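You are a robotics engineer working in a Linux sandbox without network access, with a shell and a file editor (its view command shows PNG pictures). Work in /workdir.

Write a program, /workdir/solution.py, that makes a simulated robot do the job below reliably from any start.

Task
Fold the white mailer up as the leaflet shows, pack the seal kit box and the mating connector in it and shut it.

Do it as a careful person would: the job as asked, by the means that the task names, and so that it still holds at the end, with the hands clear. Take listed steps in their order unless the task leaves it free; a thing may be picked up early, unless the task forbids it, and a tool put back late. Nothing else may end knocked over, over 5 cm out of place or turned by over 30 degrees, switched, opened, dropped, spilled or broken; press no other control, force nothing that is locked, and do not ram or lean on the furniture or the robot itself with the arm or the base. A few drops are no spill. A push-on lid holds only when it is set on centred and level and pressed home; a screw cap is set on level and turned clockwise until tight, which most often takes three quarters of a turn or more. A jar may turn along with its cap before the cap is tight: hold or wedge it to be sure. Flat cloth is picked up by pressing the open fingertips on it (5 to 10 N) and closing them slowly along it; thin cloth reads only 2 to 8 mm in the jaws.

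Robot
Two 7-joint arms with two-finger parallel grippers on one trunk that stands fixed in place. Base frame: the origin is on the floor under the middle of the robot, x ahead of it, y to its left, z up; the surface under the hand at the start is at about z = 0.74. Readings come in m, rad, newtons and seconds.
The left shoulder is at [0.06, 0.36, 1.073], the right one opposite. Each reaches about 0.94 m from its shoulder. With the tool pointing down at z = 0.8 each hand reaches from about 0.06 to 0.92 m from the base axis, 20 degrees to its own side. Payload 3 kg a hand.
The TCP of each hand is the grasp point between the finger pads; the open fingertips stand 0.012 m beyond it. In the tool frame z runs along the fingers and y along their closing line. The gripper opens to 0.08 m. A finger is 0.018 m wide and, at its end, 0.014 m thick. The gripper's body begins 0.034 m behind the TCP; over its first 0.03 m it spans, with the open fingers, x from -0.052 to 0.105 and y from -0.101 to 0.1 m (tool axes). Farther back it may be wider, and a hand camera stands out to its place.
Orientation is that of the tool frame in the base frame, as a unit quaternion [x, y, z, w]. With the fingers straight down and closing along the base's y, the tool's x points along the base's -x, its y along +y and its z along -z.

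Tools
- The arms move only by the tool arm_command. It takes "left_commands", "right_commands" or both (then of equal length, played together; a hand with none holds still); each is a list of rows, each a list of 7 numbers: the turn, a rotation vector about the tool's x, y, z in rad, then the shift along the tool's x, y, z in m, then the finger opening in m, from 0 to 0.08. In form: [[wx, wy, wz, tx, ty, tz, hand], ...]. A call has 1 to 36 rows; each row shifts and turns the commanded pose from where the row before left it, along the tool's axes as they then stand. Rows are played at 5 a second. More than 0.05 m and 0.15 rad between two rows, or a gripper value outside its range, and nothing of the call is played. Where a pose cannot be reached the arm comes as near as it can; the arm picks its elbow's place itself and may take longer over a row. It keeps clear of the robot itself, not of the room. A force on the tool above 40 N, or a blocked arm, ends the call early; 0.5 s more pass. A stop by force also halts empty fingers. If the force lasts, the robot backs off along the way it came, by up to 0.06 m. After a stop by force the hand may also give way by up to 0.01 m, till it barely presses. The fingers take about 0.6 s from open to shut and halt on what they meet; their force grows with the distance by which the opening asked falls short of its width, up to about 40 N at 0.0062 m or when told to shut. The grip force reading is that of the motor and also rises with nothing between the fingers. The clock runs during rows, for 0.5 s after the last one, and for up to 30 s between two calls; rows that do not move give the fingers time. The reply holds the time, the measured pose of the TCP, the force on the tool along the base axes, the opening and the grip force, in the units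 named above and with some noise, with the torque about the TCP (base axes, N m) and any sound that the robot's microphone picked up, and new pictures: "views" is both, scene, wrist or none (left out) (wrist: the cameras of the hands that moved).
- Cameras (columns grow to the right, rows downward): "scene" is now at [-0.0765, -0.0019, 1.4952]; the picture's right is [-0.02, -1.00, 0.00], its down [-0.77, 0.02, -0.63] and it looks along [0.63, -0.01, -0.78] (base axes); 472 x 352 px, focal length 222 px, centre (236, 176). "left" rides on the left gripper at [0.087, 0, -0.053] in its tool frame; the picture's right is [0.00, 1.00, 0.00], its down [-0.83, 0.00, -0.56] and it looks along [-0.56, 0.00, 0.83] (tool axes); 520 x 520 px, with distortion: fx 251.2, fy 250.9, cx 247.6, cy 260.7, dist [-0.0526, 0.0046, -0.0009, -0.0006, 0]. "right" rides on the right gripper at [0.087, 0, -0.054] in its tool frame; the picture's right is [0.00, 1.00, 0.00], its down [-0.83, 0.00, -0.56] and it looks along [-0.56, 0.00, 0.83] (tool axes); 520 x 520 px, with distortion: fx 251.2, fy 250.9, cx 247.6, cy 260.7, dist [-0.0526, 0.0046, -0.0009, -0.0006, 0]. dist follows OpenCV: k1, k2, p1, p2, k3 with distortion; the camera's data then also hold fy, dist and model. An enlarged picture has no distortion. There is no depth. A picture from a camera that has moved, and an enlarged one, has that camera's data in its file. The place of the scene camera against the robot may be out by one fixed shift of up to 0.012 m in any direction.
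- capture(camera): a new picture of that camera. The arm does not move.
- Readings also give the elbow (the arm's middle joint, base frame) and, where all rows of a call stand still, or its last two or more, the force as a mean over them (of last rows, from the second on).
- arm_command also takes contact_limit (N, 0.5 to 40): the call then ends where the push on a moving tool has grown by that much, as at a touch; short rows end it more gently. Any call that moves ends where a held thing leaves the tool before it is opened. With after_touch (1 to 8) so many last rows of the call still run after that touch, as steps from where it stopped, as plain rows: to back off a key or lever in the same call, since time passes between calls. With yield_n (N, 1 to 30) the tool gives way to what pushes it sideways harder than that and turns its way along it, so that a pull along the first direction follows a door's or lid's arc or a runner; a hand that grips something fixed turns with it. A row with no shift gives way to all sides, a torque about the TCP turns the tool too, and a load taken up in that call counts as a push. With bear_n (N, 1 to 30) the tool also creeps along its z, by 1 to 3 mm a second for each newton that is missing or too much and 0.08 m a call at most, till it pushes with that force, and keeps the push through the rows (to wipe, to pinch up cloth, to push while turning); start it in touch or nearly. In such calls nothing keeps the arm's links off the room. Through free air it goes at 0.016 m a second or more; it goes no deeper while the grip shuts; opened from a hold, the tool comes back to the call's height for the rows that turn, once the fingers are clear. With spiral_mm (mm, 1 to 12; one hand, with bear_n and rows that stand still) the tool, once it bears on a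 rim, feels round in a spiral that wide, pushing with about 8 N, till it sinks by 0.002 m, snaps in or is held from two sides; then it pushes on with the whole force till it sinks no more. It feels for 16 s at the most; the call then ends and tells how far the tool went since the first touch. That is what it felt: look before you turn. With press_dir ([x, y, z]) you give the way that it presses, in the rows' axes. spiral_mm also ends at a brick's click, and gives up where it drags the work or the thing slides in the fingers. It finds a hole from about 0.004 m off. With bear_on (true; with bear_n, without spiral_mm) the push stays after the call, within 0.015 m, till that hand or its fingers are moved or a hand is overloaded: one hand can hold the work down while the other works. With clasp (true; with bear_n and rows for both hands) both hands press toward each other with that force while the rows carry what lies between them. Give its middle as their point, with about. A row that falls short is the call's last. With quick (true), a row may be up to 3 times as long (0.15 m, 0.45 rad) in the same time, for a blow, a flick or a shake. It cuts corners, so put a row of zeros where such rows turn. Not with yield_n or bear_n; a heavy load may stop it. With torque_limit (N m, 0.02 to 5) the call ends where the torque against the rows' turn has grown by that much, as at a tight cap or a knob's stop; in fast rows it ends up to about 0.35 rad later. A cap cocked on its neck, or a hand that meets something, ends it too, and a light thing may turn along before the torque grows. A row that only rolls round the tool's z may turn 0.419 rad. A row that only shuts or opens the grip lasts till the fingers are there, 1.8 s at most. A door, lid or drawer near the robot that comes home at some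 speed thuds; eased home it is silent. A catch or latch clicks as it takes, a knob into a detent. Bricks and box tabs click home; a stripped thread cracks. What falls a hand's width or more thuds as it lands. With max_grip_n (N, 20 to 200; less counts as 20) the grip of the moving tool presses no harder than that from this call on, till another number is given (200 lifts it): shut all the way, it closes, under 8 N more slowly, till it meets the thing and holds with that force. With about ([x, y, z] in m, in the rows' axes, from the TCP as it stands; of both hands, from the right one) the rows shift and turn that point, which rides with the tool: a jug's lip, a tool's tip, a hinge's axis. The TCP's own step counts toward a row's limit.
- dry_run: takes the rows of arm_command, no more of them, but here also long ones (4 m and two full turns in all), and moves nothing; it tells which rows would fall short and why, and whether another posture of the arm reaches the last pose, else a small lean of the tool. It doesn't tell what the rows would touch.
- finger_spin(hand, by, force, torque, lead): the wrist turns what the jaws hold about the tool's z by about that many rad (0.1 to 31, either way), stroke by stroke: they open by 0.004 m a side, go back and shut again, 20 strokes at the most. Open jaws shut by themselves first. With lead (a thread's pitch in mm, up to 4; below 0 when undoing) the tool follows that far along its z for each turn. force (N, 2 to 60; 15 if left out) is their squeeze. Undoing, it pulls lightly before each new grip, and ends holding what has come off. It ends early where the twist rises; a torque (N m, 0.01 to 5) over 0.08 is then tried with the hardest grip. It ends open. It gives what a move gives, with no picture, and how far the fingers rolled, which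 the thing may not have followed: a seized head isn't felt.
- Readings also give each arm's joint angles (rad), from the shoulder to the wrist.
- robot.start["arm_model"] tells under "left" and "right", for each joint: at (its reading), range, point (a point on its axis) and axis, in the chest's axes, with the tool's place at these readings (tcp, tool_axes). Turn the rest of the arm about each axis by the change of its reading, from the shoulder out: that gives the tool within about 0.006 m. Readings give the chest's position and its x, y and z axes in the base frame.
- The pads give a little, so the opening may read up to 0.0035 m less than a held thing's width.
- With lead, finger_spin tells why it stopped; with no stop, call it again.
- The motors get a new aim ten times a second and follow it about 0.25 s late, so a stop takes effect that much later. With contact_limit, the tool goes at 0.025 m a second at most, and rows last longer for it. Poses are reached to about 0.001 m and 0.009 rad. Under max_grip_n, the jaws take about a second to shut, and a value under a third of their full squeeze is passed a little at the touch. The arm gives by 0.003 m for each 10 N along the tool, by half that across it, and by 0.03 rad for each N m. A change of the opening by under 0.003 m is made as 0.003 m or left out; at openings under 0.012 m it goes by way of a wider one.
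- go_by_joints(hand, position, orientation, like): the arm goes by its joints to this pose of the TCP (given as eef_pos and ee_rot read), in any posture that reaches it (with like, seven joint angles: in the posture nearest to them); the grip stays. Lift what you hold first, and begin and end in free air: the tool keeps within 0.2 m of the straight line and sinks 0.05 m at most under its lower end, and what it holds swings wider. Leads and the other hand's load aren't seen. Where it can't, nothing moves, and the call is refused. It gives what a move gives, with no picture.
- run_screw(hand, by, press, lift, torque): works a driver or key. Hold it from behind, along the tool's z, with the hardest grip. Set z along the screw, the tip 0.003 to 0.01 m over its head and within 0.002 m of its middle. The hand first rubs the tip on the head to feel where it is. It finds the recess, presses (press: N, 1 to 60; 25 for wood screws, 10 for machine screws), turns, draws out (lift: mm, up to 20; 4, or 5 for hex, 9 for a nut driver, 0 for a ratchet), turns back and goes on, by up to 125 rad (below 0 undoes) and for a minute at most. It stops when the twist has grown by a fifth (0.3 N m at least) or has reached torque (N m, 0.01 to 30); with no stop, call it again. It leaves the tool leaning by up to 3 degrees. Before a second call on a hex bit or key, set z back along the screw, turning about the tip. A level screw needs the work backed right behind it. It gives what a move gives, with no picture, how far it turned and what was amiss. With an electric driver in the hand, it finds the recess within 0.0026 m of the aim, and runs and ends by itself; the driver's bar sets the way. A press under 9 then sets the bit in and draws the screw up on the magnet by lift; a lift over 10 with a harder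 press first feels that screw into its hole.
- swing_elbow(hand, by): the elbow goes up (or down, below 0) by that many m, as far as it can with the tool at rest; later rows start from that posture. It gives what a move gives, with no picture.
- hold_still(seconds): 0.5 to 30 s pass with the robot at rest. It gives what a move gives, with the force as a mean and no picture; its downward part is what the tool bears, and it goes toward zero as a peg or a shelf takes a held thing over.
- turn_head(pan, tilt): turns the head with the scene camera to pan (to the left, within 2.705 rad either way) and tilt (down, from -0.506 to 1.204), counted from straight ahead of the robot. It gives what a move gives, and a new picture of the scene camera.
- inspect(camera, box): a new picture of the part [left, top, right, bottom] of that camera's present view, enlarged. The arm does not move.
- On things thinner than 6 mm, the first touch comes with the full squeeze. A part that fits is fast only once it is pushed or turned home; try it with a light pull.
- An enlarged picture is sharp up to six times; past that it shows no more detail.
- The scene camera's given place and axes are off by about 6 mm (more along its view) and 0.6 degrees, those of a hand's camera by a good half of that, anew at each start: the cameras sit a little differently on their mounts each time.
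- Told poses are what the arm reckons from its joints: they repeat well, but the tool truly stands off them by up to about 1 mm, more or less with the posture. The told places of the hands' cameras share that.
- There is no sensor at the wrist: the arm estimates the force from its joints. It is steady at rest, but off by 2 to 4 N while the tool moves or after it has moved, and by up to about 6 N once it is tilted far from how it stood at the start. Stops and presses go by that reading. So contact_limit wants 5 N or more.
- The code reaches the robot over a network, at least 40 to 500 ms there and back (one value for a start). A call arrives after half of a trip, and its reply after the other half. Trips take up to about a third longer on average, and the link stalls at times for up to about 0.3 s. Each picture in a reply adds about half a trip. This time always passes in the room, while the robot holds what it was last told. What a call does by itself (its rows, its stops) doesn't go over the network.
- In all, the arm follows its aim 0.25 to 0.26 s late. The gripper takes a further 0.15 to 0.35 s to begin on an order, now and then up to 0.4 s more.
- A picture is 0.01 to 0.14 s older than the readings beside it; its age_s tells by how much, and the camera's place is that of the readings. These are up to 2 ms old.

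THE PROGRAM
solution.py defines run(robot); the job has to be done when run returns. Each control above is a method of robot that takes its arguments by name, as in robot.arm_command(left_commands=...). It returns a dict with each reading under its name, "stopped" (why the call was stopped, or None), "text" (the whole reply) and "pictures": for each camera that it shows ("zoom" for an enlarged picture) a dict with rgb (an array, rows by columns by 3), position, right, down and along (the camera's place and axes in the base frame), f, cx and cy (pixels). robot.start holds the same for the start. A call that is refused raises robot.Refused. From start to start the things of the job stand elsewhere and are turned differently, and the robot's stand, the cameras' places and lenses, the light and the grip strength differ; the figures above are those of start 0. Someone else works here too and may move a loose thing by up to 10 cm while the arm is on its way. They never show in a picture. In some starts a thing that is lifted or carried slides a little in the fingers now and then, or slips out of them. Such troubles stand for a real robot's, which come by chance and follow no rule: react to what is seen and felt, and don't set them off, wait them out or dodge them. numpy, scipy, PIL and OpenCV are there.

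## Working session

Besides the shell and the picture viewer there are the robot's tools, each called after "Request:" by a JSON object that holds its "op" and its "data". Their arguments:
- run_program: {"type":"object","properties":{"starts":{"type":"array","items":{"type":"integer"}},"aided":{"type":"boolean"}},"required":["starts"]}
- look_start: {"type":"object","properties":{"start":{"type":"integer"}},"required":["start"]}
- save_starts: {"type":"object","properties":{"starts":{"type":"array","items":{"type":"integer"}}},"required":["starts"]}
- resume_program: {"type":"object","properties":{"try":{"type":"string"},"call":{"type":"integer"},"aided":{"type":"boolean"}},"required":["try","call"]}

Start 0 reads:
time_s: 0.0
left_eef_pos: [0.5852, 0.2042, 1.0677]
left_ee_rot: [0.0, 1.0, 0.0, -0.001]
left_ft_force: [0.0, 0.0, 0.0]
left_ft_torque: [0.0, 0.0, 0.0]
left_opening: 0.0799
left_grip_force: 0.1
left_joint angles: [0.204, 0.005, 0.084, 2.072, 0.0, 1.066, 0.288]
left_elbow: [0.141, 0.336, 1.3889]
right_eef_pos: [0.5888, -0.2622, 1.0121]
right_ee_rot: [0.0, 1.0, 0.0, 0.0]
right_ft_force: [0.0, 0.0, 0.0]
right_ft_torque: [0.0, 0.0, 0.0]
right_opening: 0.0799
right_grip_force: 0.1
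right_joint angles: [0.096, 0.038, 0.087, 2.182, -0.003, 0.922, 0.185]
right_elbow: [0.153, -0.3439, 1.386]
chest position: [0.0, 0.0001, 1.0731]
chest axes: [[1.0, 0.0, 0.0], [0.0, 1.0, 0.0], [0.0, 0.0, 1.0]]
head pan, tilt: [-0.021, 0.887]
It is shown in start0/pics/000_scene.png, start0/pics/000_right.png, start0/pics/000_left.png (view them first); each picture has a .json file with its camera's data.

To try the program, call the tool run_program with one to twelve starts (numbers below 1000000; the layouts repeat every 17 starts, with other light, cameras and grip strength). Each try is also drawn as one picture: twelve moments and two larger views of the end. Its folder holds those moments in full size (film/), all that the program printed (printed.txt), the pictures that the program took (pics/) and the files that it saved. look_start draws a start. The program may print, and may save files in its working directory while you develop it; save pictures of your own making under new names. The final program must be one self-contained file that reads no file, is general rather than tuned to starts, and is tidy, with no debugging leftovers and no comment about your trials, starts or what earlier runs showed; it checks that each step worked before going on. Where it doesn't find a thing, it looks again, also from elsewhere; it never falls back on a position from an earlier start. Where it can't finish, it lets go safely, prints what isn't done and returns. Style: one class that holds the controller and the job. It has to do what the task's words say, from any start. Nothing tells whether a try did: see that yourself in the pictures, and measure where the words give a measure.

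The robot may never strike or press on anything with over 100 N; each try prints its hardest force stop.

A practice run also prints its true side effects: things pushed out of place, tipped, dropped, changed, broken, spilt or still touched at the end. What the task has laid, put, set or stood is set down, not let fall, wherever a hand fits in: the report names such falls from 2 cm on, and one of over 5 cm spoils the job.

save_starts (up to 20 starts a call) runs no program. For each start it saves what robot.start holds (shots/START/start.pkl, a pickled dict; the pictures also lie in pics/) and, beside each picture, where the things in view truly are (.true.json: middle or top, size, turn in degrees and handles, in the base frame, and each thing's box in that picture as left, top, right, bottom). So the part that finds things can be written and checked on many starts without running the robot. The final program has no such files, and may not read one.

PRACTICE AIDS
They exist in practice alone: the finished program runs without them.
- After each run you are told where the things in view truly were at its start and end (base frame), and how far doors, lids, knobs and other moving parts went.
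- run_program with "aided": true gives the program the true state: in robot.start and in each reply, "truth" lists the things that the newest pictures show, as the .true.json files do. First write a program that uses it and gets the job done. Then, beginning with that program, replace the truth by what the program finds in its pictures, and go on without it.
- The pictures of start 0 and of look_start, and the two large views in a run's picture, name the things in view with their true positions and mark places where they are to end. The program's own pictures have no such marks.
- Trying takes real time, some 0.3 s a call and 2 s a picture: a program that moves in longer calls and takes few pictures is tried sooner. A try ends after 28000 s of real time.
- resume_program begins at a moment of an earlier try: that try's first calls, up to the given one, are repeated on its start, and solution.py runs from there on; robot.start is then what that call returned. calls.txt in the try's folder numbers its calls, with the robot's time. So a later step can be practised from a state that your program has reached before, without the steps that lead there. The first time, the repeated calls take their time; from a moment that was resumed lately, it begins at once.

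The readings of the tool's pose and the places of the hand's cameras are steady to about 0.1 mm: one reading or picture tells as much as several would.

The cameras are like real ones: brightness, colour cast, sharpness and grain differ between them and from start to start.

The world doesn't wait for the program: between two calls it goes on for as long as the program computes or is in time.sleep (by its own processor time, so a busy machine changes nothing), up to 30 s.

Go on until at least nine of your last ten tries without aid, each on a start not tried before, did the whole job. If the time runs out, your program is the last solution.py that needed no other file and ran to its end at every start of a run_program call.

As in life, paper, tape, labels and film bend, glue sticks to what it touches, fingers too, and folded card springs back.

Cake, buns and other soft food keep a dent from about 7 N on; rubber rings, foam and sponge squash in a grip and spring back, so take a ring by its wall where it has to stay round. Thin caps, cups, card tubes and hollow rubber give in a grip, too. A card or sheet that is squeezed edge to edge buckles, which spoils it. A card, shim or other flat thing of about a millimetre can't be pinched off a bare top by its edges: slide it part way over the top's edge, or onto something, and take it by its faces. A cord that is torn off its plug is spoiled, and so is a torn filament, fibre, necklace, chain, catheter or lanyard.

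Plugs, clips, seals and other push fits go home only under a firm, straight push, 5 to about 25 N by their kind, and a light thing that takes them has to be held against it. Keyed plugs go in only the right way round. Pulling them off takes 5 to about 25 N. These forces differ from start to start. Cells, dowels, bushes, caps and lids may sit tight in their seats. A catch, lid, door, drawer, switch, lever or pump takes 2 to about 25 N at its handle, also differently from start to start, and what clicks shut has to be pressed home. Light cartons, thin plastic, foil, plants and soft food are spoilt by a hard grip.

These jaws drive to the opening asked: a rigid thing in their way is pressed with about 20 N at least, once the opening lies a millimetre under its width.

```bash
cd /workdir; ls -laR . | head -50; cat start0/pics/*.json; nproc; free -g; python3 -c "import cv2, scipy, numpy; print(cv2.__version__, scipy.__version__, numpy.__version__)"
```

```text
.:
total 16
drwxr-xr-x  4 agent agent 4096 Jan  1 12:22 .
drwxr-xr-x 22 root  root  4096 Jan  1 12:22 ..
drwxr-xr-x  2 agent agent 4096 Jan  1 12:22 pics
drwxr-xr-x  3 agent agent 4096 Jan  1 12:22 start0

./pics:
total 8
drwxr-xr-x 2 agent agent 4096 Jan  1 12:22 .
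drwxr-xr-x 4 agent agent 4096 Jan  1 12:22 ..

./start0:
total 12
drwxr-xr-x 3 agent agent 4096 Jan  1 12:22 .
drwxr-xr-x 4 agent agent 4096 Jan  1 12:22 ..
drwxr-xr-x 2 agent agent 4096 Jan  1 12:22 pics

./start0/pics:
total 1100
drwxr-xr-x 2 agent agent   4096 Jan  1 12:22 .
drwxr-xr-x 3 agent agent   4096 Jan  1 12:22 ..
-rw-r--r-- 1 agent agent    272 Jan  1  1970 000_left.json
-rw-r--r-- 1 agent agent 424872 Jan  1  1970 000_left.png
-rw-r--r-- 1 agent agent    277 Jan  1  1970 000_right.json
-rw-r--r-- 1 agent agent 392263 Jan  1  1970 000_right.png
-rw-r--r-- 1 agent agent    197 Jan  1  1970 000_scene.json
-rw-r--r-- 1 agent agent 283863 Jan  1  1970 000_scene.png
{"position": [0.4983, 0.2047, 1.1214], "right": [0.0005, 1.0, 0.002], "down": [0.827, -0.0015, 0.5623], "along": [0.5623, 0.0013, -0.827], "f": 251.2, "cx": 247.6, "cy": 260.7, "fy": 250.9, "dist": [-0.0526, 0.0046, -0.0009, -0.0006, 0], "model": "radial", "age_s": 0.088}{"position": [0.5028, -0.2622, 1.0654], "right": [-0.0002, 1.0, 0.0013], "down": [0.8269, -0.0006, 0.5624], "along": [0.5624, 0.0011, -0.8269], "f": 251.2, "cx": 247.6, "cy": 260.7, "fy": 250.9, "dist": [-0.0526, 0.0046, -0.0009, -0.0006, 0], "model": "radial", "age_s": 0.092}{"position": [-0.0765, -0.0019, 1.4952], "right": [-0.021, -0.9998, 0.0], "down": [-0.7748, 0.0162, -0.632], "along": [0.6319, -0.0132, -0.775], "f": 222.3, "cx": 236.0, "cy": 176.0, "age_s": 0.11}2
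               total        used        free      shared  buff/cache   available
Mem:               3           0           3           0           0           3
Swap:              0           0           0
4.12.0 1.16.1 2.3.5
```

View /workdir/start0/pics/000_scene.png

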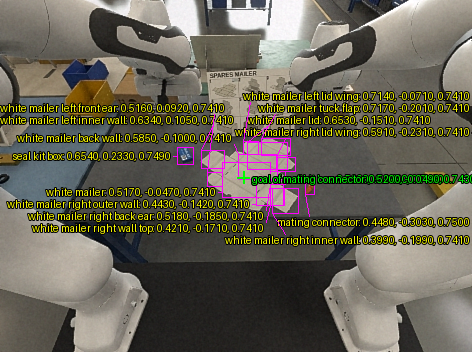

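View /workdir/start0/pics/000_right.png

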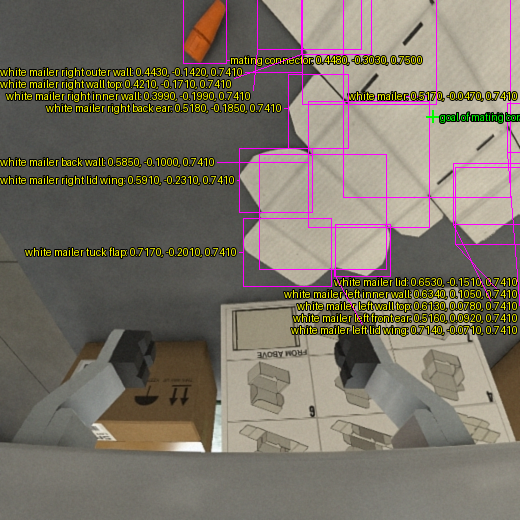

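View /workdir/start0/pics/000_left.png

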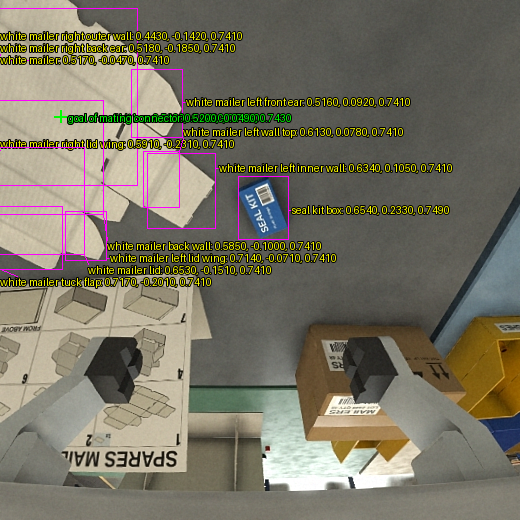

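Request:
{"op": "save_starts", "data": {"starts": [0,1,2,3,4,5,6,7,8,9,10,11,12,13,14,15,16]}}

```text
shots/0: start.pkl, pics/000_scene.true.json, pics/000_right.true.json, pics/000_left.true.json
shots/1: start.pkl, pics/000_scene.true.json, pics/000_right.true.json, pics/000_left.true.json
shots/2: start.pkl, pics/000_scene.true.json, pics/000_right.true.json, pics/000_left.true.json
shots/3: start.pkl, pics/000_scene.true.json, pics/000_right.true.json, pics/000_left.true.json
shots/4: start.pkl, pics/000_scene.true.json, pics/000_right.true.json, pics/000_left.true.json
shots/5: start.pkl, pics/000_scene.true.json, pics/000_right.true.json, pics/000_left.true.json
shots/6: start.pkl, pics/000_scene.true.json, pics/000_right.true.json, pics/000_left.true.json
shots/7: start.pkl, pics/000_scene.true.json, pics/000_right.true.json, pics/000_left.true.json
shots/8: start.pkl, pics/000_scene.true.json, pics/000_right.true.json, pics/000_left.true.json
shots/9: start.pkl, pics/000_scene.true.json, pics/000_right.true.json, pics/000_left.true.json
shots/10: start.pkl, pics/000_scene.true.json, pics/000_right.true.json, pics/000_left.true.json
shots/11: start.pkl, pics/000_scene.true.json, pics/000_right.true.json, pics/000_left.true.json
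shots/12: start.pkl, pics/000_scene.true.json, pics/000_right.true.json, pics/000_left.true.json
shots/13: start.pkl, pics/000_scene.true.json, pics/000_right.true.json, pics/000_left.true.json
shots/14: start.pkl, pics/000_scene.true.json, pics/000_right.true.json, pics/000_left.true.json
shots/15: start.pkl, pics/000_scene.true.json, pics/000_right.true.json, pics/000_left.true.json
shots/16: start.pkl, pics/000_scene.true.json, pics/000_right.true.json, pics/000_left.true.json
```

```bash
cd /workdir; ls -R shots/0; cat shots/0/pics/000_scene.true.json; echo; python3 -c "
import pickle
d=pickle.load(open('shots/0/start.pkl','rb'))
for k,v in d.items():
    if k=='pictures':
        for c,p in v.items():
            print(c,{a:(b.shape if hasattr(b,'shape') else b) for a,b in p.items()})
    else: print(k,repr(v))
"
```

```text
shots/0:
pics
start.pkl

shots/0/pics:
000_left.json
000_left.png
000_left.true.json
000_right.json
000_right.png
000_right.true.json
000_scene.json
000_scene.png
000_scene.true.json
{"time_s": 0.0, "things": [{"name": "white mailer", "centre": [0.517, -0.047, 0.741], "size": [0.176, 0.108, 0.003], "yaw": -128.0, "tilt": 0, "foot_top_z": [0.74, 0.743], "box": [222, 162, 270, 197]}, {"name": "seal kit box", "centre": [0.654, 0.233, 0.749], "size": [0.084, 0.048, 0.019], "yaw": -156.0, "tilt": 0, "foot_top_z": [0.74, 0.759], "box": [177, 147, 193, 164]}, {"name": "white mailer inside", "top": [0.52, -0.049, 0.743], "size": [0.132, 0.081], "yaw": -128.0}, {"name": "mating connector", "centre": [0.448, -0.303, 0.75], "size": [0.02, 0.051, 0.021], "yaw": 51.0, "tilt": 0, "foot_top_z": [0.74, 0.761], "box": [305, 183, 314, 194]}, {"name": "white mailer right lid wing", "centre": [0.591, -0.231, 0.741], "handles": [[0.584, -0.257, 0.741]], "moves": "turns",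 "axis": [-0.79, 0.61, 0.0], "pivot": [0.604, -0.211, 0.741], "now": 0.0, "shut_open": [90.0, 0.0], "box": [276, 157, 295, 171]}, {"name": "white mailer right back ear", "centre": [0.518, -0.185, 0.741], "handles": [[0.504, -0.197, 0.741]], "moves": "turns", "axis": [-0.79, 0.61, 0.0], "pivot": [0.534, -0.167, 0.741], "now": 0.0, "shut_open": [90.0, 0.0], "box": [270, 171, 285, 184]}, {"name": "white mailer lid", "centre": [0.653, -0.151, 0.741], "moves": "turns", "axis": [-0.61, -0.79, 0.0], "pivot": [0.611, -0.119, 0.741], "now": -0.0, "shut_open": [90.0, 0.0], "box": [247, 142, 287, 169]}, {"name": "white mailer tuck flap", "centre": [0.717, -0.201, 0.741], "handles": [[0.733, -0.214, 0.741]], "moves": "turns", "axis": [-0.61, -0.79, 0.0], "pivot": [0.694, -0.183, 0.741], "now": -0.0, "shut_open": [90.0, 0.0], "box": [261, 138, 290, 155]}, {"name": "white mailer back wall", "centre": [0.585, -0.1, 0.741], "moves": "turns", "axis": [-0.61, -0.79, 0.0], "pivot": [0.56, -0.08, 0.741], "now": -0.0, "shut_open": [90.0, 0.0], "box": [238, 154, 277, 179]}, {"name": "white mailer right outer wall", "centre": [0.443, -0.142, 0.741], "moves": "turns", "axis": [-0.79, 0.61, 0.0], "pivot": [0.463, -0.116, 0.741], "now": -0.0, "shut_open": [90.0, 0.0], "box": [256, 180, 283, 205]}, {"name": "white mailer right wall top", "centre": [0.421, -0.171, 0.741], "moves": "turns", "axis": [-0.79, 0.61, 0.0], "pivot": [0.423, -0.168, 0.741], "now": 0.0, "shut_open": [90.0, 0.0], "box": [270, 188, 284, 205]}, {"name": "white mailer right inner wall", "centre": [0.399, -0.199, 0.741], "handles": [[0.385, -0.218, 0.741]], "moves": "turns", "axis": [-0.79, 0.61, 0.0], "pivot": [0.419, -0.173, 0.741], "now": 0.0, "shut_open": [90.0, 0.0], "box": [272, 188, 298, 213]}, {"name": "white mailer left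 inner wall", "centre": [0.634, 0.105, 0.741], "handles": [[0.649, 0.125, 0.741]], "moves": "turns", "axis": [0.79, -0.61, 0.0], "pivot": [0.615, 0.08, 0.741], "now": 0.0, "shut_open": [90.0, 0.0], "box": [201, 150, 224, 168]}, {"name": "white mailer left wall top", "centre": [0.613, 0.078, 0.741], "moves": "turns", "axis": [0.79, -0.61, 0.0], "pivot": [0.61, 0.075, 0.741], "now": 0.0, "shut_open": [90.0, 0.0]}, {"name": "white mailer left front ear", "centre": [0.516, 0.092, 0.741], "handles": [[0.53, 0.104, 0.741]], "moves": "turns", "axis": [0.79, -0.61, 0.0], "pivot": [0.5, 0.074, 0.741], "now": -0.0, "shut_open": [90.0, 0.0], "box": [207, 172, 222, 186]}, {"name": "white mailer left lid wing", "centre": [0.714, -0.071, 0.741], "handles": [[0.737, -0.059, 0.741]], "moves": "turns", "axis": [0.79, -0.61, 0.0], "pivot": [0.698, -0.089, 0.741], "now": 0.0, "shut_open": [90.0, 0.0], "box": [243, 141, 258, 154]}]}
stopped None
text 'time_s: 0.0\nleft_eef_pos: [0.5852, 0.2042, 1.0677]\nleft_ee_rot: [0.0, 1.0, 0.0, -0.001]\nleft_ft_force: [0.0, 0.0, 0.0]\nleft_ft_torque: [0.0, 0.0, 0.0]\nleft_opening: 0.0799\nleft_grip_force: 0.1\nleft_joint angles: [0.204, 0.005, 0.084, 2.072, 0.0, 1.066, 0.288]\nleft_elbow: [0.141, 0.336, 1.3889]\nright_eef_pos: [0.5888, -0.2622, 1.0121]\nright_ee_rot: [0.0, 1.0, 0.0, 0.0]\nright_ft_force: [0.0, 0.0, 0.0]\nright_ft_torque: [0.0, 0.0, 0.0]\nright_opening: 0.0799\nright_grip_force: 0.1\nright_joint angles: [0.096, 0.038, 0.087, 2.182, -0.003, 0.922, 0.185]\nright_elbow: [0.153, -0.3439, 1.386]\nchest position: [0.0, 0.0001, 1.0731]\nchest axes: [[1.0, 0.0, 0.0], [0.0, 1.0, 0.0], [0.0, 0.0, 1.0]]\nhead pan, tilt: [-0.021, 0.887]'
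time_s 0.0
left_eef_pos [0.5852, 0.2042, 1.0677]
left_ee_rot [0.0, 1.0, 0.0, -0.001]
left_ft_force [0.0, 0.0, 0.0]
left_ft_torque [0.0, 0.0, 0.0]
left_opening 0.0799
left_grip_force 0.1
left_joint angles [0.204, 0.005, 0.084, 2.072, 0.0, 1.066, 0.288]
left_elbow [0.141, 0.336, 1.3889]
right_eef_pos [0.5888, -0.2622, 1.0121]
right_ee_rot [0.0, 1.0, 0.0, 0.0]
right_ft_force [0.0, 0.0, 0.0]
right_ft_torque [0.0, 0.0, 0.0]
right_opening 0.0799
right_grip_force 0.1
right_joint angles [0.096, 0.038, 0.087, 2.182, -0.003, 0.922, 0.185]
right_elbow [0.153, -0.3439, 1.386]
chest position [0.0, 0.0001, 1.0731]
chest axes [[1.0, 0.0, 0.0], [0.0, 1.0, 0.0], [0.0, 0.0, 1.0]]
head pan, tilt [-0.021, 0.887]
scene {'position': (3,), 'right': (3,), 'down': (3,), 'along': (3,), 'f': 222.3, 'cx': 236.0, 'cy': 176.0, 'age_s': 0.11, 'rgb': (352, 472, 3)}
right {'position': (3,), 'right': (3,), 'down': (3,), 'along': (3,), 'f': 251.2, 'cx': 247.6, 'cy': 260.7, 'fy': 250.9, 'dist': (5,), 'model': 'radial', 'age_s': 0.092, 'rgb': (520, 520, 3)}
left {'position': (3,), 'right': (3,), 'down': (3,), 'along': (3,), 'f': 251.2, 'cx': 247.6, 'cy': 260.7, 'fy': 250.9, 'dist': (5,), 'model': 'radial', 'age_s': 0.088, 'rgb': (520, 520, 3)}
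arm_model {'left': {'at': [0.20438, 0.00593, 0.08412, 2.07101, -0.0007, 1.06587, 0.2885], 'range': [[-2.86234, 2.86234], [-1.72788, 1.72788], [-2.86234, 2.86234], [0.10472, 3.03687], [-2.86234, 2.86234], [-0.57596, 3.12414], [-3.64774, 2.07694]], 'point': [[0.06, 0.36, 0.0], [0.06, 0.36, 0.0], [0.0618, 0.3596, 0.316], [0.1409, 0.3362, 0.3155], [0.5012, 0.2292, 0.2016], [0.5012, 0.2292, 0.2016], [0.5855, 0.2042, 0.0945]], 'axis': [[0.0, 0.0, -1.0], [0.2029, 0.9792, 0.0], [-0.0057, 0.0012, -1.0], [0.2845, 0.9587, -0.0005], [-0.8385, 0.2491, 0.4847], [0.2848, 0.9586, 0.0002], [0.001, -0.0005, 1.0]], 'slides': [False, False, False, False, False, False, False], 'tcp': [0.5854, 0.2042, -0.0055], 'tool_axes': [[-1.0, 0.0003, 0.001], [0.0003, 1.0, 0.0005], [-0.001, 0.0005, -1.0]]}, 'right': {'at': [0.09687, 0.03805, 0.08657, 2.18253, -0.00419, 0.92171, 0.1857], 'range': [[-2.86234, 2.86234], [-1.72788, 1.72788], [-2.86234, 2.86234], [0.10472, 3.03687], [-2.86234, 2.86234], [-0.57596, 3.12414], [-3.64774, 2.07694]], 'point': [[0.06, -0.36, 0.0], [0.06, -0.36, 0.0], [0.072, -0.3588, 0.3158], [0.153, -0.3438, 0.3126], [0.5027, -0.2784, 0.1461], [0.5027, -0.2784, 0.1461], [0.5891, -0.2621, 0.039]], 'axis': [[0.0, 0.0, 1.0], [-0.0967, 0.9953, 0.0], [0.0379, 0.0037, 0.9993], [-0.1824, 0.9832, 0.0033], [0.7826, 0.1472, -0.6049], [-0.1849, 0.9828, 0.0], [-0.0005, -0.0001, -1.0]], 'slides': [False, False, False, False, False, False, False], 'tcp': [0.589, -0.2621, -0.061], 'tool_axes': [[-1.0, -0.0003, 0.0005], [-0.0003, 1.0, -0.0001], [-0.0005, -0.0001, -1.0]]}}
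```

```bash
cd /workdir; python3 -c "
import json,glob
for s in range(17):
    T={}
    for c in ['scene','left','right']:
        for t in json.load(open(f'shots/{s}/pics/000_{c}.true.json'))['things']:
            T[t['name']]=t
    m=T['white mailer']
    print(s,m['centre'],m['size'],m['yaw'],T.get('white mailer inside',{}).get('size'), [ (k,T[k]['centre'],T[k]['size'],T[k]['yaw']) for k in T if 'mailer' not in k])
"
python3 -c "
import pickle,cv2,numpy as np
ims=[]
for s in range(17):
    d=pickle.load(open(f'shots/{s}/start.pkl','rb'))
    im=d['pictures']['scene']['rgb'][:,:,::-1].copy()
    cv2.putText(im,str(s),(5,25),0,0.9,(0,255,255),2)
    ims.append(im)
    print(s,d['left_eef_pos'],d['right_eef_pos'],d['head pan, tilt'],d['chest position'])
ims.append(ims[0]*0)
cv2.imwrite('pics/a.png',np.vstack([np.hstack(ims[i*3:i*3+3]) for i in range(3)]))
cv2.imwrite('pics/b.png',np.vstack([np.hstack(ims[i*3:i*3+3]) for i in range(3,6)]))
"
```

```text
0 [0.517, -0.047, 0.741] [0.176, 0.108, 0.003] -128.0 [0.132, 0.081] [('seal kit box', [0.654, 0.233, 0.749], [0.084, 0.048, 0.019], -156.0), ('mating connector', [0.448, -0.303, 0.75], [0.02, 0.051, 0.021], 51.0)]
1 [0.403, -0.111, 0.741] [0.176, 0.108, 0.003] -113.0 [0.132, 0.081] [('seal kit box', [0.353, 0.234, 0.749], [0.084, 0.048, 0.019], -49.0), ('mating connector', [0.379, -0.422, 0.75], [0.02, 0.051, 0.021], 90.0)]
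2 [0.671, -0.142, 0.741] [0.176, 0.108, 0.003] 45.0 [0.132, 0.081] [('seal kit box', [0.588, 0.175, 0.749], [0.084, 0.048, 0.019], -178.0), ('mating connector', [0.491, -0.397, 0.75], [0.02, 0.051, 0.021], -58.0)]
3 [0.384, -0.004, 0.741] [0.176, 0.108, 0.003] -117.0 [0.132, 0.081] [('seal kit box', [0.323, 0.259, 0.749], [0.084, 0.048, 0.019], 40.0), ('mating connector', [0.584, -0.399, 0.75], [0.02, 0.051, 0.021], -115.0)]
4 [0.644, -0.057, 0.741] [0.176, 0.108, 0.003] -144.0 [0.132, 0.081] [('seal kit box', [0.654, 0.279, 0.749], [0.084, 0.048, 0.019], 156.0), ('mating connector', [0.588, -0.332, 0.75], [0.02, 0.051, 0.021], 102.0)]
5 [0.663, -0.2, 0.741] [0.176, 0.108, 0.003] 113.0 [0.132, 0.081] [('seal kit box', [0.565, 0.202, 0.749], [0.084, 0.048, 0.019], 138.0), ('mating connector', [0.495, -0.435, 0.75], [0.02, 0.051, 0.021], -69.0)]
6 [0.38, -0.089, 0.741] [0.176, 0.108, 0.003] -73.0 [0.132, 0.081] [('seal kit box', [0.575, 0.149, 0.749], [0.084, 0.048, 0.019], 179.0), ('mating connector', [0.647, -0.219, 0.75], [0.02, 0.051, 0.021], -79.0)]
7 [0.514, -0.011, 0.741] [0.176, 0.108, 0.003] 47.0 [0.132, 0.081] [('seal kit box', [0.442, 0.327, 0.749], [0.084, 0.048, 0.019], -87.0), ('mating connector', [0.481, -0.26, 0.75], [0.02, 0.051, 0.021], 85.0)]
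8 [0.473, -0.089, 0.741] [0.176, 0.108, 0.003] -131.0 [0.132, 0.081] [('seal kit box', [0.631, 0.18, 0.749], [0.084, 0.048, 0.019], 18.0), ('mating connector', [0.483, -0.378, 0.75], [0.02, 0.051, 0.021], -103.0)]
9 [0.559, -0.041, 0.741] [0.176, 0.108, 0.003] 156.0 [0.132, 0.081] [('seal kit box', [0.507, 0.239, 0.749], [0.084, 0.048, 0.019], -98.0), ('mating connector', [0.665, -0.336, 0.75], [0.02, 0.051, 0.021], 25.0)]
10 [0.523, -0.175, 0.741] [0.176, 0.108, 0.003] -121.0 [0.132, 0.081] [('seal kit box', [0.505, 0.056, 0.749], [0.084, 0.048, 0.019], 97.0), ('mating connector', [0.571, -0.587, 0.75], [0.02, 0.051, 0.021], 96.0)]
11 [0.502, 0.003, 0.741] [0.176, 0.108, 0.003] 41.0 [0.132, 0.081] [('seal kit box', [0.518, 0.5, 0.749], [0.084, 0.048, 0.019], -76.0), ('mating connector', [0.619, -0.208, 0.75], [0.02, 0.051, 0.021], 66.0)]
12 [0.43, -0.058, 0.741] [0.176, 0.108, 0.003] -157.0 [0.132, 0.081] [('seal kit box', [0.468, 0.414, 0.749], [0.084, 0.048, 0.019], -141.0), ('mating connector', [0.389, -0.343, 0.75], [0.02, 0.051, 0.021], 89.0)]
13 [0.474, -0.081, 0.741] [0.176, 0.108, 0.003] 52.0 [0.132, 0.081] [('seal kit box', [0.341, 0.354, 0.749], [0.084, 0.048, 0.019], 179.0), ('mating connector', [0.398, -0.351, 0.75], [0.02, 0.051, 0.021], -45.0)]
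14 [0.563, 0.154, 0.741] [0.176, 0.108, 0.003] 143.0 [0.132, 0.081] [('seal kit box', [0.54, 0.385, 0.749], [0.084, 0.048, 0.019], -152.0), ('mating connector', [0.61, -0.215, 0.75], [0.02, 0.051, 0.021], 144.0)]
15 [0.589, -0.096, 0.741] [0.176, 0.108, 0.003] -84.0 [0.132, 0.081] [('seal kit box', [0.46, 0.204, 0.749], [0.084, 0.048, 0.019], 83.0), ('mating connector', [0.658, -0.402, 0.75], [0.02, 0.051, 0.021], 49.0)]
16 [0.495, -0.163, 0.741] [0.176, 0.108, 0.003] -99.0 [0.132, 0.081] [('seal kit box', [0.39, 0.157, 0.749], [0.084, 0.048, 0.019], -41.0), ('mating connector', [0.532, -0.467, 0.75], [0.02, 0.051, 0.021], 95.0)]
0 [0.5852, 0.2042, 1.0677] [0.5888, -0.2622, 1.0121] [-0.021, 0.887] [0.0, 0.0001, 1.0731]
1 [0.4825, 0.0489, 0.9726] [0.4311, -0.3014, 1.0784] [-0.134, 0.998] [0.0001, -0.0001, 1.0728]
2 [0.4068, 0.0549, 1.0652] [0.5277, -0.31, 0.9827] [-0.079, 0.84] [0.0001, -0.0002, 1.073]
3 [0.4834, 0.1882, 1.0195] [0.5578, -0.2455, 1.0343] [-0.11, 0.967] [0.0, 0.0001, 1.0731]
4 [0.5903, 0.2522, 1.0128] [0.4745, -0.2813, 0.9997] [0.021, 0.831] [-0.0001, 0.0001, 1.0729]
5 [0.4813, 0.0613, 0.98] [0.5, -0.382, 1.0476] [-0.213, 0.855] [0.0002, -0.0001, 1.073]
6 [0.5191, 0.1133, 1.0627] [0.5047, -0.2909, 1.0711] [-0.166, 0.929] [-0.0001, 0.0002, 1.0732]
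7 [0.5456, 0.2247, 1.0384] [0.5961, -0.1891, 1.0745] [0.12, 0.915] [0.0, 0.0001, 1.073]
8 [0.6859, 0.1271, 0.9911] [0.4866, -0.2767, 0.9802] [-0.164, 0.916] [0.0001, 0.0001, 1.073]
9 [0.5195, 0.2039, 1.0022] [0.5456, -0.3424, 0.9887] [-0.047, 0.845] [0.0001, 0.0, 1.073]
10 [0.4851, 0.0026, 1.0197] [0.4101, -0.4133, 1.0245] [-0.161, 0.785] [0.0001, -0.0, 1.0729]
11 [0.591, 0.3707, 1.0133] [0.5174, -0.1865, 0.9792] [0.152, 0.887] [0.0001, -0.0, 1.073]
12 [0.5708, 0.2203, 0.9944] [0.5997, -0.2441, 1.0239] [0.11, 0.958] [0.0001, -0.0001, 1.0729]
13 [0.5448, 0.1463, 1.0372] [0.5804, -0.3832, 1.0615] [-0.035, 0.981] [-0.0, 0.0, 1.0729]
14 [0.5628, 0.3763, 1.0322] [0.5423, -0.0885, 0.9775] [0.168, 0.859] [0.0, 0.0001, 1.0733]
15 [0.5457, 0.1589, 1.0593] [0.4803, -0.3152, 1.0371] [-0.157, 0.866] [0.0001, -0.0001, 1.073]
16 [0.6598, 0.0104, 1.0065] [0.4397, -0.3911, 1.038] [-0.265, 0.958] [0.0001, -0.0002, 1.0731]
```

View /workdir/pics/a.png

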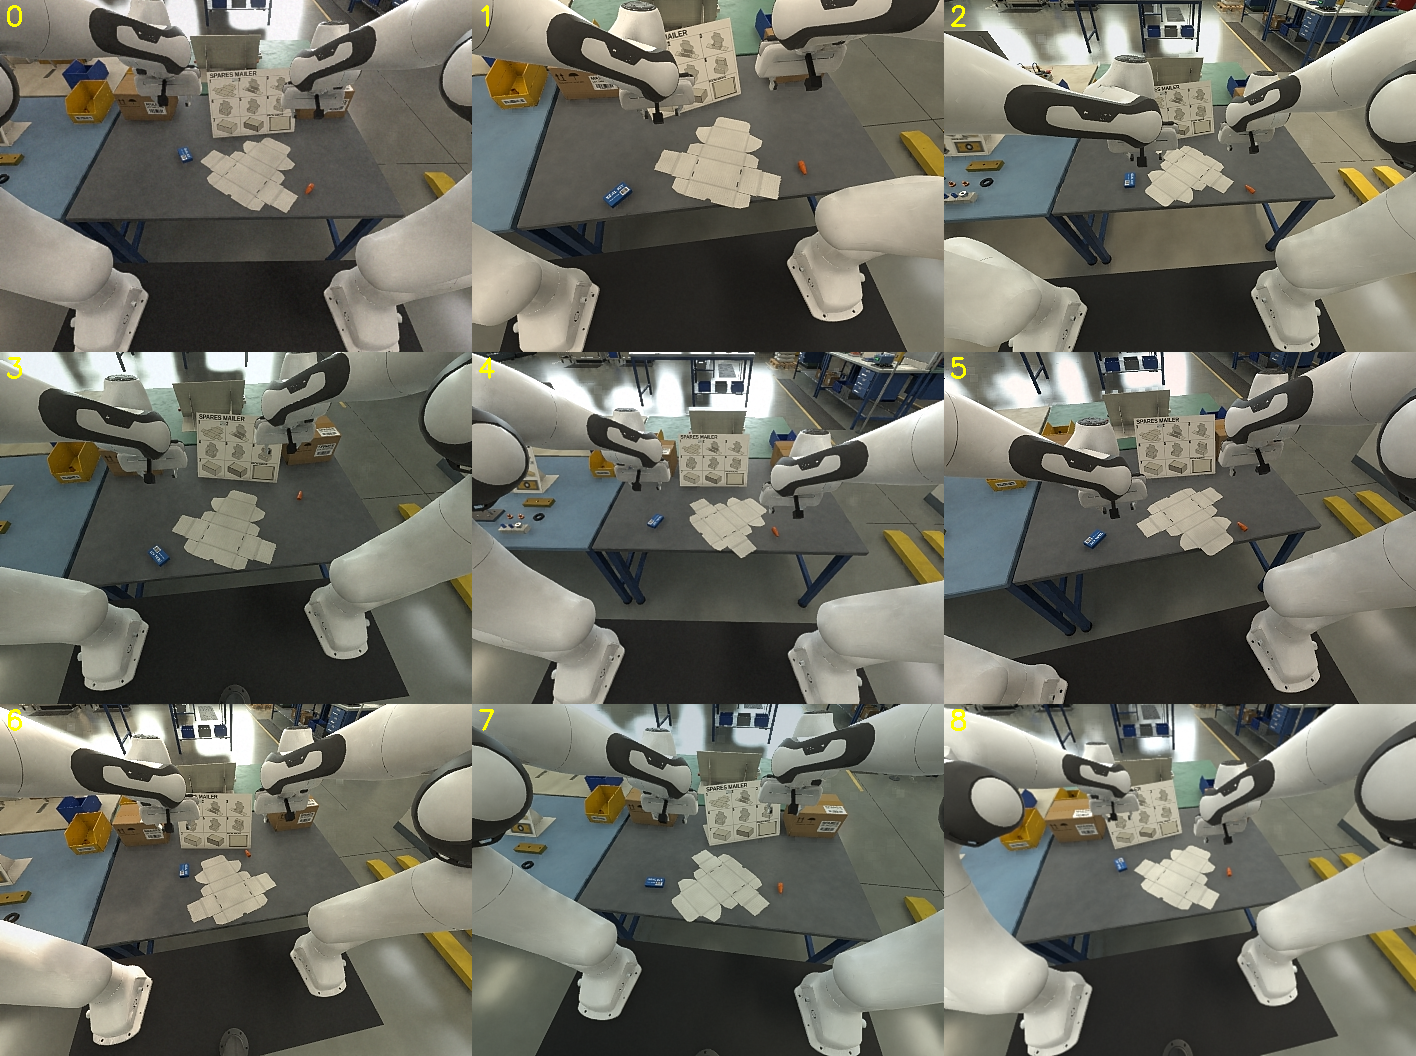

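View /workdir/pics/b.png

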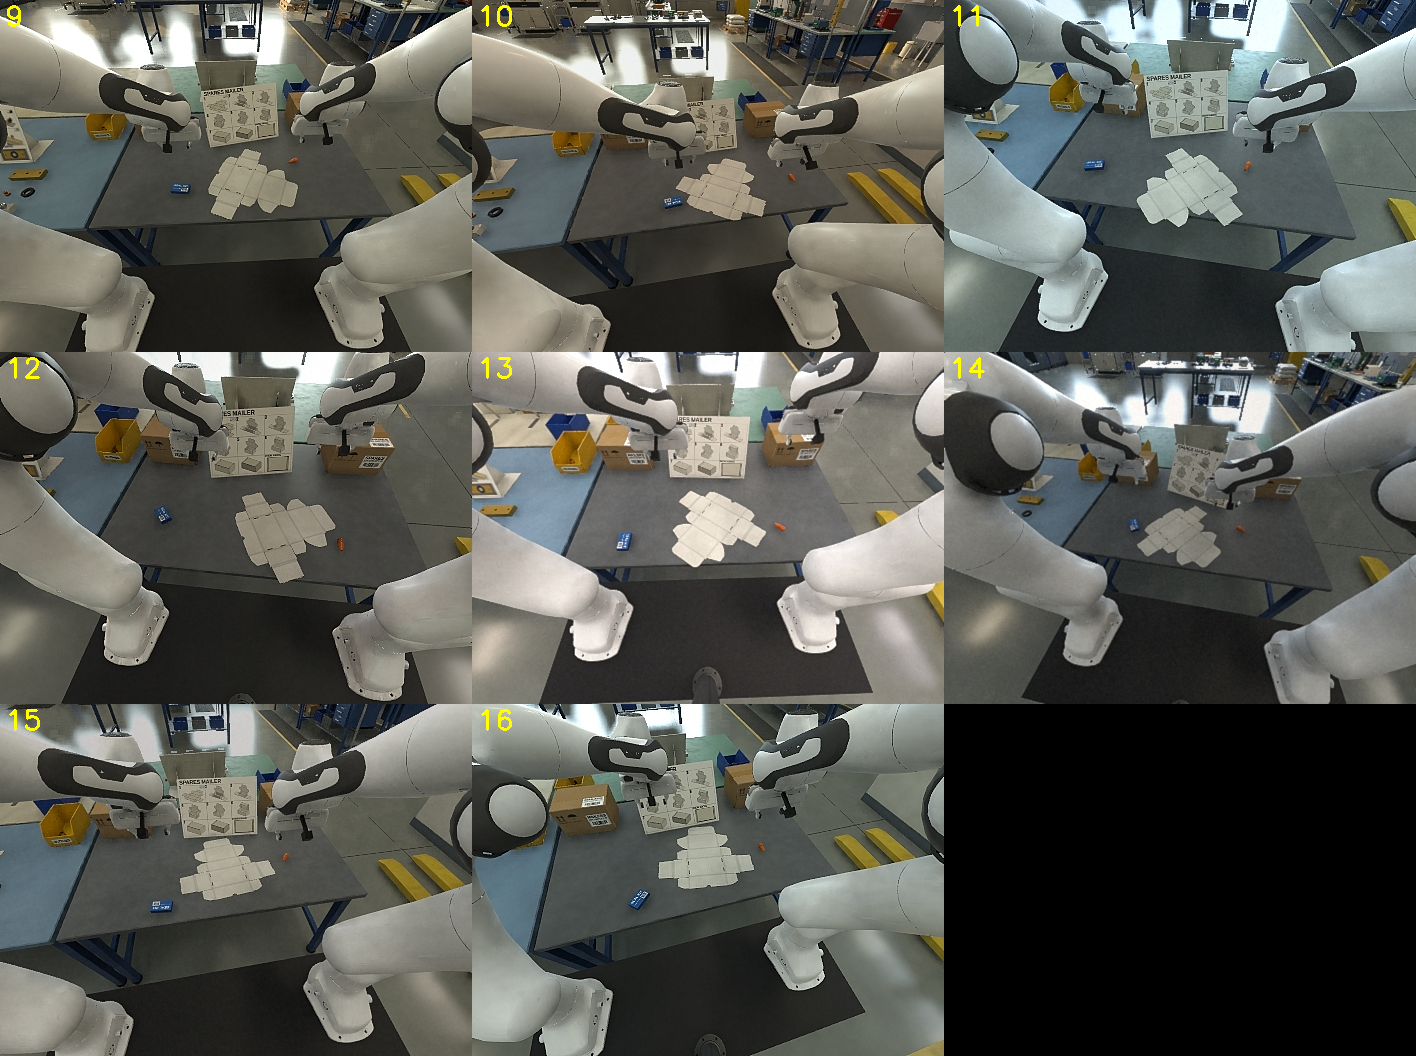

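```bash
cd /workdir; cat > solution.py <<'EOF'
import numpy as np, cv2
def run(robot):
    r=robot.inspect(camera='scene',box=[200,62,304,142])
    print(r['text'])
    r=robot.inspect(camera='scene',box=[204,68,256,106])
    r=robot.inspect(camera='scene',box=[248,68,300,106])
    r=robot.inspect(camera='scene',box=[204,100,256,138])
    r=robot.inspect(camera='scene',box=[248,100,300,138])
    r=robot.inspect(camera='scene',box=[195,130,305,215])
    print({k:(v if k!='rgb' else v.shape) for k,v in r['pictures']['zoom'].items()})
    print(r.keys())
    print(r.get('truth'))
EOF
```

```text
(no output)
```

Request:
{"op": "run_program", "data": {"starts": [0], "aided": true}}

```text
start 0: the program ran to its end; ended at 1 s after 6 calls; force stops 0; side effects: none; picture: runs/002_start0/film.png
truly, at the start (base frame, m): white mailer middle [0.517, -0.047, 0.741], turned -128.0 degrees; seal kit box middle [0.654, 0.233, 0.749], turned -156.0 degrees; white mailer inside top [0.52, -0.049, 0.743], turned -128.0 degrees; mating connector middle [0.448, -0.303, 0.75], turned 51.0 degrees; white mailer right lid wing middle [0.591, -0.231, 0.741], turned to 0.0 degrees (shut 90.0, open 0.0); white mailer right back ear middle [0.518, -0.185, 0.741], turned to 0.0 degrees (shut 90.0, open 0.0); white mailer lid middle [0.653, -0.151, 0.741], turned to -0.0 degrees (shut 90.0, open 0.0); white mailer tuck flap middle [0.717, -0.201, 0.741], turned to -0.0 degrees (shut 90.0, open 0.0); white mailer back wall middle [0.585, -0.1, 0.741], turned to -0.0 degrees (shut 90.0, open 0.0); white mailer right outer wall middle [0.443, -0.142, 0.741], turned to -0.0 degrees (shut 90.0, open 0.0); white mailer right wall top middle [0.421, -0.171, 0.741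], turned to 0.0 degrees (shut 90.0, open 0.0); white mailer right inner wall middle [0.399, -0.199, 0.741], turned to 0.0 degrees (shut 90.0, open 0.0); white mailer left inner wall middle [0.634, 0.105, 0.741], turned to 0.0 degrees (shut 90.0, open 0.0); white mailer left wall top middle [0.613, 0.078, 0.741], turned to 0.0 degrees (shut 90.0, open 0.0); white mailer left front ear middle [0.516, 0.092, 0.741], turned to -0.0 degrees (shut 90.0, open 0.0); white mailer left lid wing middle [0.714, -0.071, 0.741], turned to 0.0 degrees (shut 90.0, open 0.0)
truly, at the end (base frame, m): white mailer middle [0.517, -0.047, 0.741], turned -128.0 degrees; seal kit box middle [0.654, 0.233, 0.749], turned -156.0 degrees; white mailer inside top [0.52, -0.049, 0.743], turned -128.0 degrees; mating connector middle [0.448, -0.303, 0.75], turned 51.0 degrees; white mailer right lid wing middle [0.591, -0.231, 0.741], turned to 0.0 degrees (shut 90.0, open 0.0); white mailer right back ear middle [0.518, -0.185, 0.741], turned to 0.0 degrees (shut 90.0, open 0.0); white mailer lid middle [0.653, -0.151, 0.741], turned to -0.0 degrees (shut 90.0, open 0.0); white mailer tuck flap middle [0.717, -0.201, 0.741], turned to -0.0 degrees (shut 90.0, open 0.0); white mailer back wall middle [0.585, -0.1, 0.741], turned to -0.0 degrees (shut 90.0, open 0.0); white mailer right outer wall middle [0.443, -0.142, 0.741], turned to -0.0 degrees (shut 90.0, open 0.0); white mailer right wall top middle [0.421, -0.171, 0.741], turned to 0.0 degrees (shut 90.0, open 0.0); white mailer right inner wall middle [0.399, -0.199, 0.741], turned to 0.0 degrees (shut 90.0, open 0.0); white mailer left inner wall middle [0.634, 0.105, 0.741], turned to 0.0 degrees (shut 90.0, open 0.0); white mailer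 left wall top middle [0.613, 0.078, 0.741], turned to 0.0 degrees (shut 90.0, open 0.0); white mailer left front ear middle [0.516, 0.092, 0.741], turned to -0.0 degrees (shut 90.0, open 0.0); white mailer left lid wing middle [0.714, -0.071, 0.741], turned to 0.0 degrees (shut 90.0, open 0.0)
truly, parts that move: white mailer right lid wing turns from 90 (shut) to 0 (open) degrees: 0 at the start, 0 to 0 on the way, 0 at the end; white mailer right back ear turns from 90 (shut) to 0 (open) degrees: 0 at the start, 0 to 0 on the way, 0 at the end; white mailer lid turns from 90 (shut) to 0 (open) degrees: -0 at the start, -0 to -0 on the way, -0 at the end; white mailer tuck flap turns from 90 (shut) to 0 (open) degrees: -0 at the start, -0 to -0 on the way, -0 at the end; white mailer back wall turns from 90 (shut) to 0 (open) degrees: -0 at the start, -0 to -0 on the way, -0 at the end; white mailer right outer wall turns from 90 (shut) to 0 (open) degrees: -0 at the start, -0 to -0 on the way, -0 at the end; white mailer right wall top turns from 90 (shut) to 0 (open) degrees: 0 at the start, 0 to 0 on the way, 0 at the end; white mailer right inner wall turns from 90 (shut) to 0 (open) degrees: 0 at the start, 0 to 0 on the way, 0 at the end
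g', 'centre': [0.591, -0.231, 0.741], 'handles': [[0.584, -0.257, 0.741]], 'moves': 'turns', 'axis': [-0.79, 0.61, 0.0], 'pivot': [0.604, -0.211, 0.741], 'now': 0.0, 'shut_open': [90.0, 0.0]}, {'name': 'white mailer right back ear', 'centre': [0.518, -0.185, 0.741], 'handles': [[0.504, -0.197, 0.741]], 'moves': 'turns', 'axis': [-0.79, 0.61, 0.0], 'pivot': [0.534, -0.167, 0.741], 'now': 0.0, 'shut_open': [90.0, 0.0]}, {'name': 'white mailer lid', 'centre': [0.653, -0.151, 0.741], 'moves': 'turns', 'axis': [-0.61, -0.79, 0.0], 'pivot': [0.611, -0.119, 0.741], 'now': -0.0, 'shut_open': [90.0, 0.0]}, {'name': 'white mailer tuck flap', 'centre': [0.717, -0.201, 0.741], 'handles': [[0.733, -0.214, 0.741]], 'moves': 'turns', 'axis': [-0.61, -0.79, 0.0], 'pivot': [0.694, -0.183, 0.741], 'now': -0.0, 'shut_open': [90.0, 0.0]}, {'name': 'white mailer back wall', 'centre': [0.585, -0.1, 0.741], 'moves': 'turns', 'axis': [-0.61, -0.79, 0.0], 'pivot': [0.56, -0.08, 0.741], 'now': -0.0, 'shut_open': [90.0, 0.0]}, {'name': 'white mailer right outer wall', 'centre': [0.443, -0.142, 0.741], 'moves': 'turns', 'axis': [-0.79, 0.61, 0.0], 'pivot': [0.463, -0.116, 0.741], 'now': -0.0, 'shut_open': [90.0, 0.0]}, {'name': 'white mailer right wall top', 'centre': [0.421, -0.171, 0.741], 'moves': 'turns', 'axis': [-0.79, 0.61, 0.0], 'pivot': [0.423, -0.168, 0.741], 'now': 0.0, 'shut_open': [90.0, 0.0]}, {'name': 'white mailer right inner wall', 'centre': [0.399, -0.199, 0.741], 'handles': [[0.385, -0.218, 0.741]], 'moves': 'turns', 'axis': [-0.79, 0.61, 0.0], 'pivot': [0.419, -0.173, 0.741], 'now': 0.0, 'shut_open': [90.0, 0.0]}, {'name': 'white mailer left inner wall', 'centre': [0.634, 0.105, 0.741], 'handles': [[0.649, 0.125, 0.741]], 'moves': 'turns', 'axis': [0.79, -0.61, 0.0], 'pivot': [0.615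, 0.08, 0.741], 'now': 0.0, 'shut_open': [90.0, 0.0]}, {'name': 'white mailer left wall top', 'centre': [0.613, 0.078, 0.741], 'moves': 'turns', 'axis': [0.79, -0.61, 0.0], 'pivot': [0.61, 0.075, 0.741], 'now': 0.0, 'shut_open': [90.0, 0.0]}, {'name': 'white mailer left front ear', 'centre': [0.516, 0.092, 0.741], 'handles': [[0.53, 0.104, 0.741]], 'moves': 'turns', 'axis': [0.79, -0.61, 0.0], 'pivot': [0.5, 0.074, 0.741], 'now': -0.0, 'shut_open': [90.0, 0.0]}, {'name': 'white mailer left lid wing', 'centre': [0.714, -0.071, 0.741], 'handles': [[0.737, -0.059, 0.741]], 'moves': 'turns', 'axis': [0.79, -0.61, 0.0], 'pivot': [0.698, -0.089, 0.741], 'now': 0.0, 'shut_open': [90.0, 0.0]}]
```

```bash
cd /workdir; ls -R runs/002_start0; head -c 1500 runs/002_start0/printed.txt; cat runs/002_start0/calls.txt; python3 -c "
import cv2,glob
for f in sorted(glob.glob('runs/002_start0/pics/*.png')): print(f,cv2.imread(f).shape)"
```

```text
runs/002_start0:
calls.txt
film
film.png
pics
printed.txt
solution.py

runs/002_start0/film:
00_0s.png
01_0s.png
02_0s.png
03_0s.png
04_0s.png
05_0s.png
06_1s.png
07_1s.png
08_1s.png
09_1s.png
10_1s.png
11_1s.png

runs/002_start0/pics:
000_left.json
000_left.png
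000_right.json
000_right.png
000_scene.json
000_scene.png
001_zoom.json
001_zoom.png
002_zoom.json
002_zoom.png
003_zoom.json
003_zoom.png
004_zoom.json
004_zoom.png
005_zoom.json
005_zoom.png
006_zoom.json
006_zoom.png
4.40 times; it has an f, cx and cy of its own
{'position': array([-0.0765, -0.0019,  1.4952]), 'right': array([-0.021 , -0.9998,  0.    ]), 'down': array([-0.7748,  0.0162, -0.632 ]), 'along': array([ 0.6319, -0.0132, -0.775 ]), 'f': 920.7, 'cx': 178.0, 'cy': 190.5, 'age_s': 0.099, 'rgb': (352, 472, 3)}
dict_keys(['stopped', 'text', '4.14 times; it has an f, cx and cy of its own', 'truth', 'pictures'])
[{'name': 'white mailer', 'centre': [0.517, -0.047, 0.741], 'size': [0.176, 0.108, 0.003], 'yaw': -128.0, 'tilt': 0, 'foot_top_z': [0.74, 0.743]}, {'name': 'seal kit box', 'centre': [0.654, 0.233, 0.749], 'size': [0.084, 0.048, 0.019], 'yaw': -156.0, 'tilt': 0, 'foot_top_z': [0.74, 0.759]}, {'name': 'white mailer inside', 'top': [0.52, -0.049, 0.743], 'size': [0.132, 0.081], 'yaw': -128.0}, {'name': 'mating connector', 'centre': [0.448, -0.303, 0.75], 'size': [0.02, 0.051, 0.021], 'yaw': 51.0, 'tilt': 0, 'foot_top_z': [0.74, 0.761]}, {'name': 'white mailer right lid wing', 'centre': [0.591, -0.231, 0.741], 'handles': [[0.584, -0.257, 0.741]], 'moves': 'turns', 'axis': [-0.79, 0.61, 0.0], 'pivot': [0.604, -0.211, 0.741], 'now': 0.0, 'shut_open': [90.0, 0.0]}, {'name': 'white mailer right back ear', 'centre': [0.518, -0.185, 0.741], 'handles': [[0.504, -0.197, 0.741]], 'moves': 'turns', 'axis': [-0.79, 0.61, 0.0], 'pivot': [0.534, -0.167, 0.741], 'now': 0.0, 'shut_open': [90.0, 0.0]}, {'name': 'white mailer lid', 'centre': [0.653, -0.151, 0.741], 'moves': 'turns', 'axis': [-0.61,1 0.1 s inspect
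2 0.2 s inspect
3 0.3 s inspect
4 0.4 s inspect
5 0.5 s inspect
6 0.6 s inspect
runs/002_start0/pics/000_left.png (520, 520, 3)
runs/002_start0/pics/000_right.png (520, 520, 3)
runs/002_start0/pics/000_scene.png (352, 472, 3)
runs/002_start0/pics/001_zoom.png (352, 472, 3)
runs/002_start0/pics/002_zoom.png (352, 472, 3)
runs/002_start0/pics/003_zoom.png (352, 472, 3)
runs/002_start0/pics/004_zoom.png (352, 472, 3)
runs/002_start0/pics/005_zoom.png (352, 472, 3)
runs/002_start0/pics/006_zoom.png (352, 472, 3)
```

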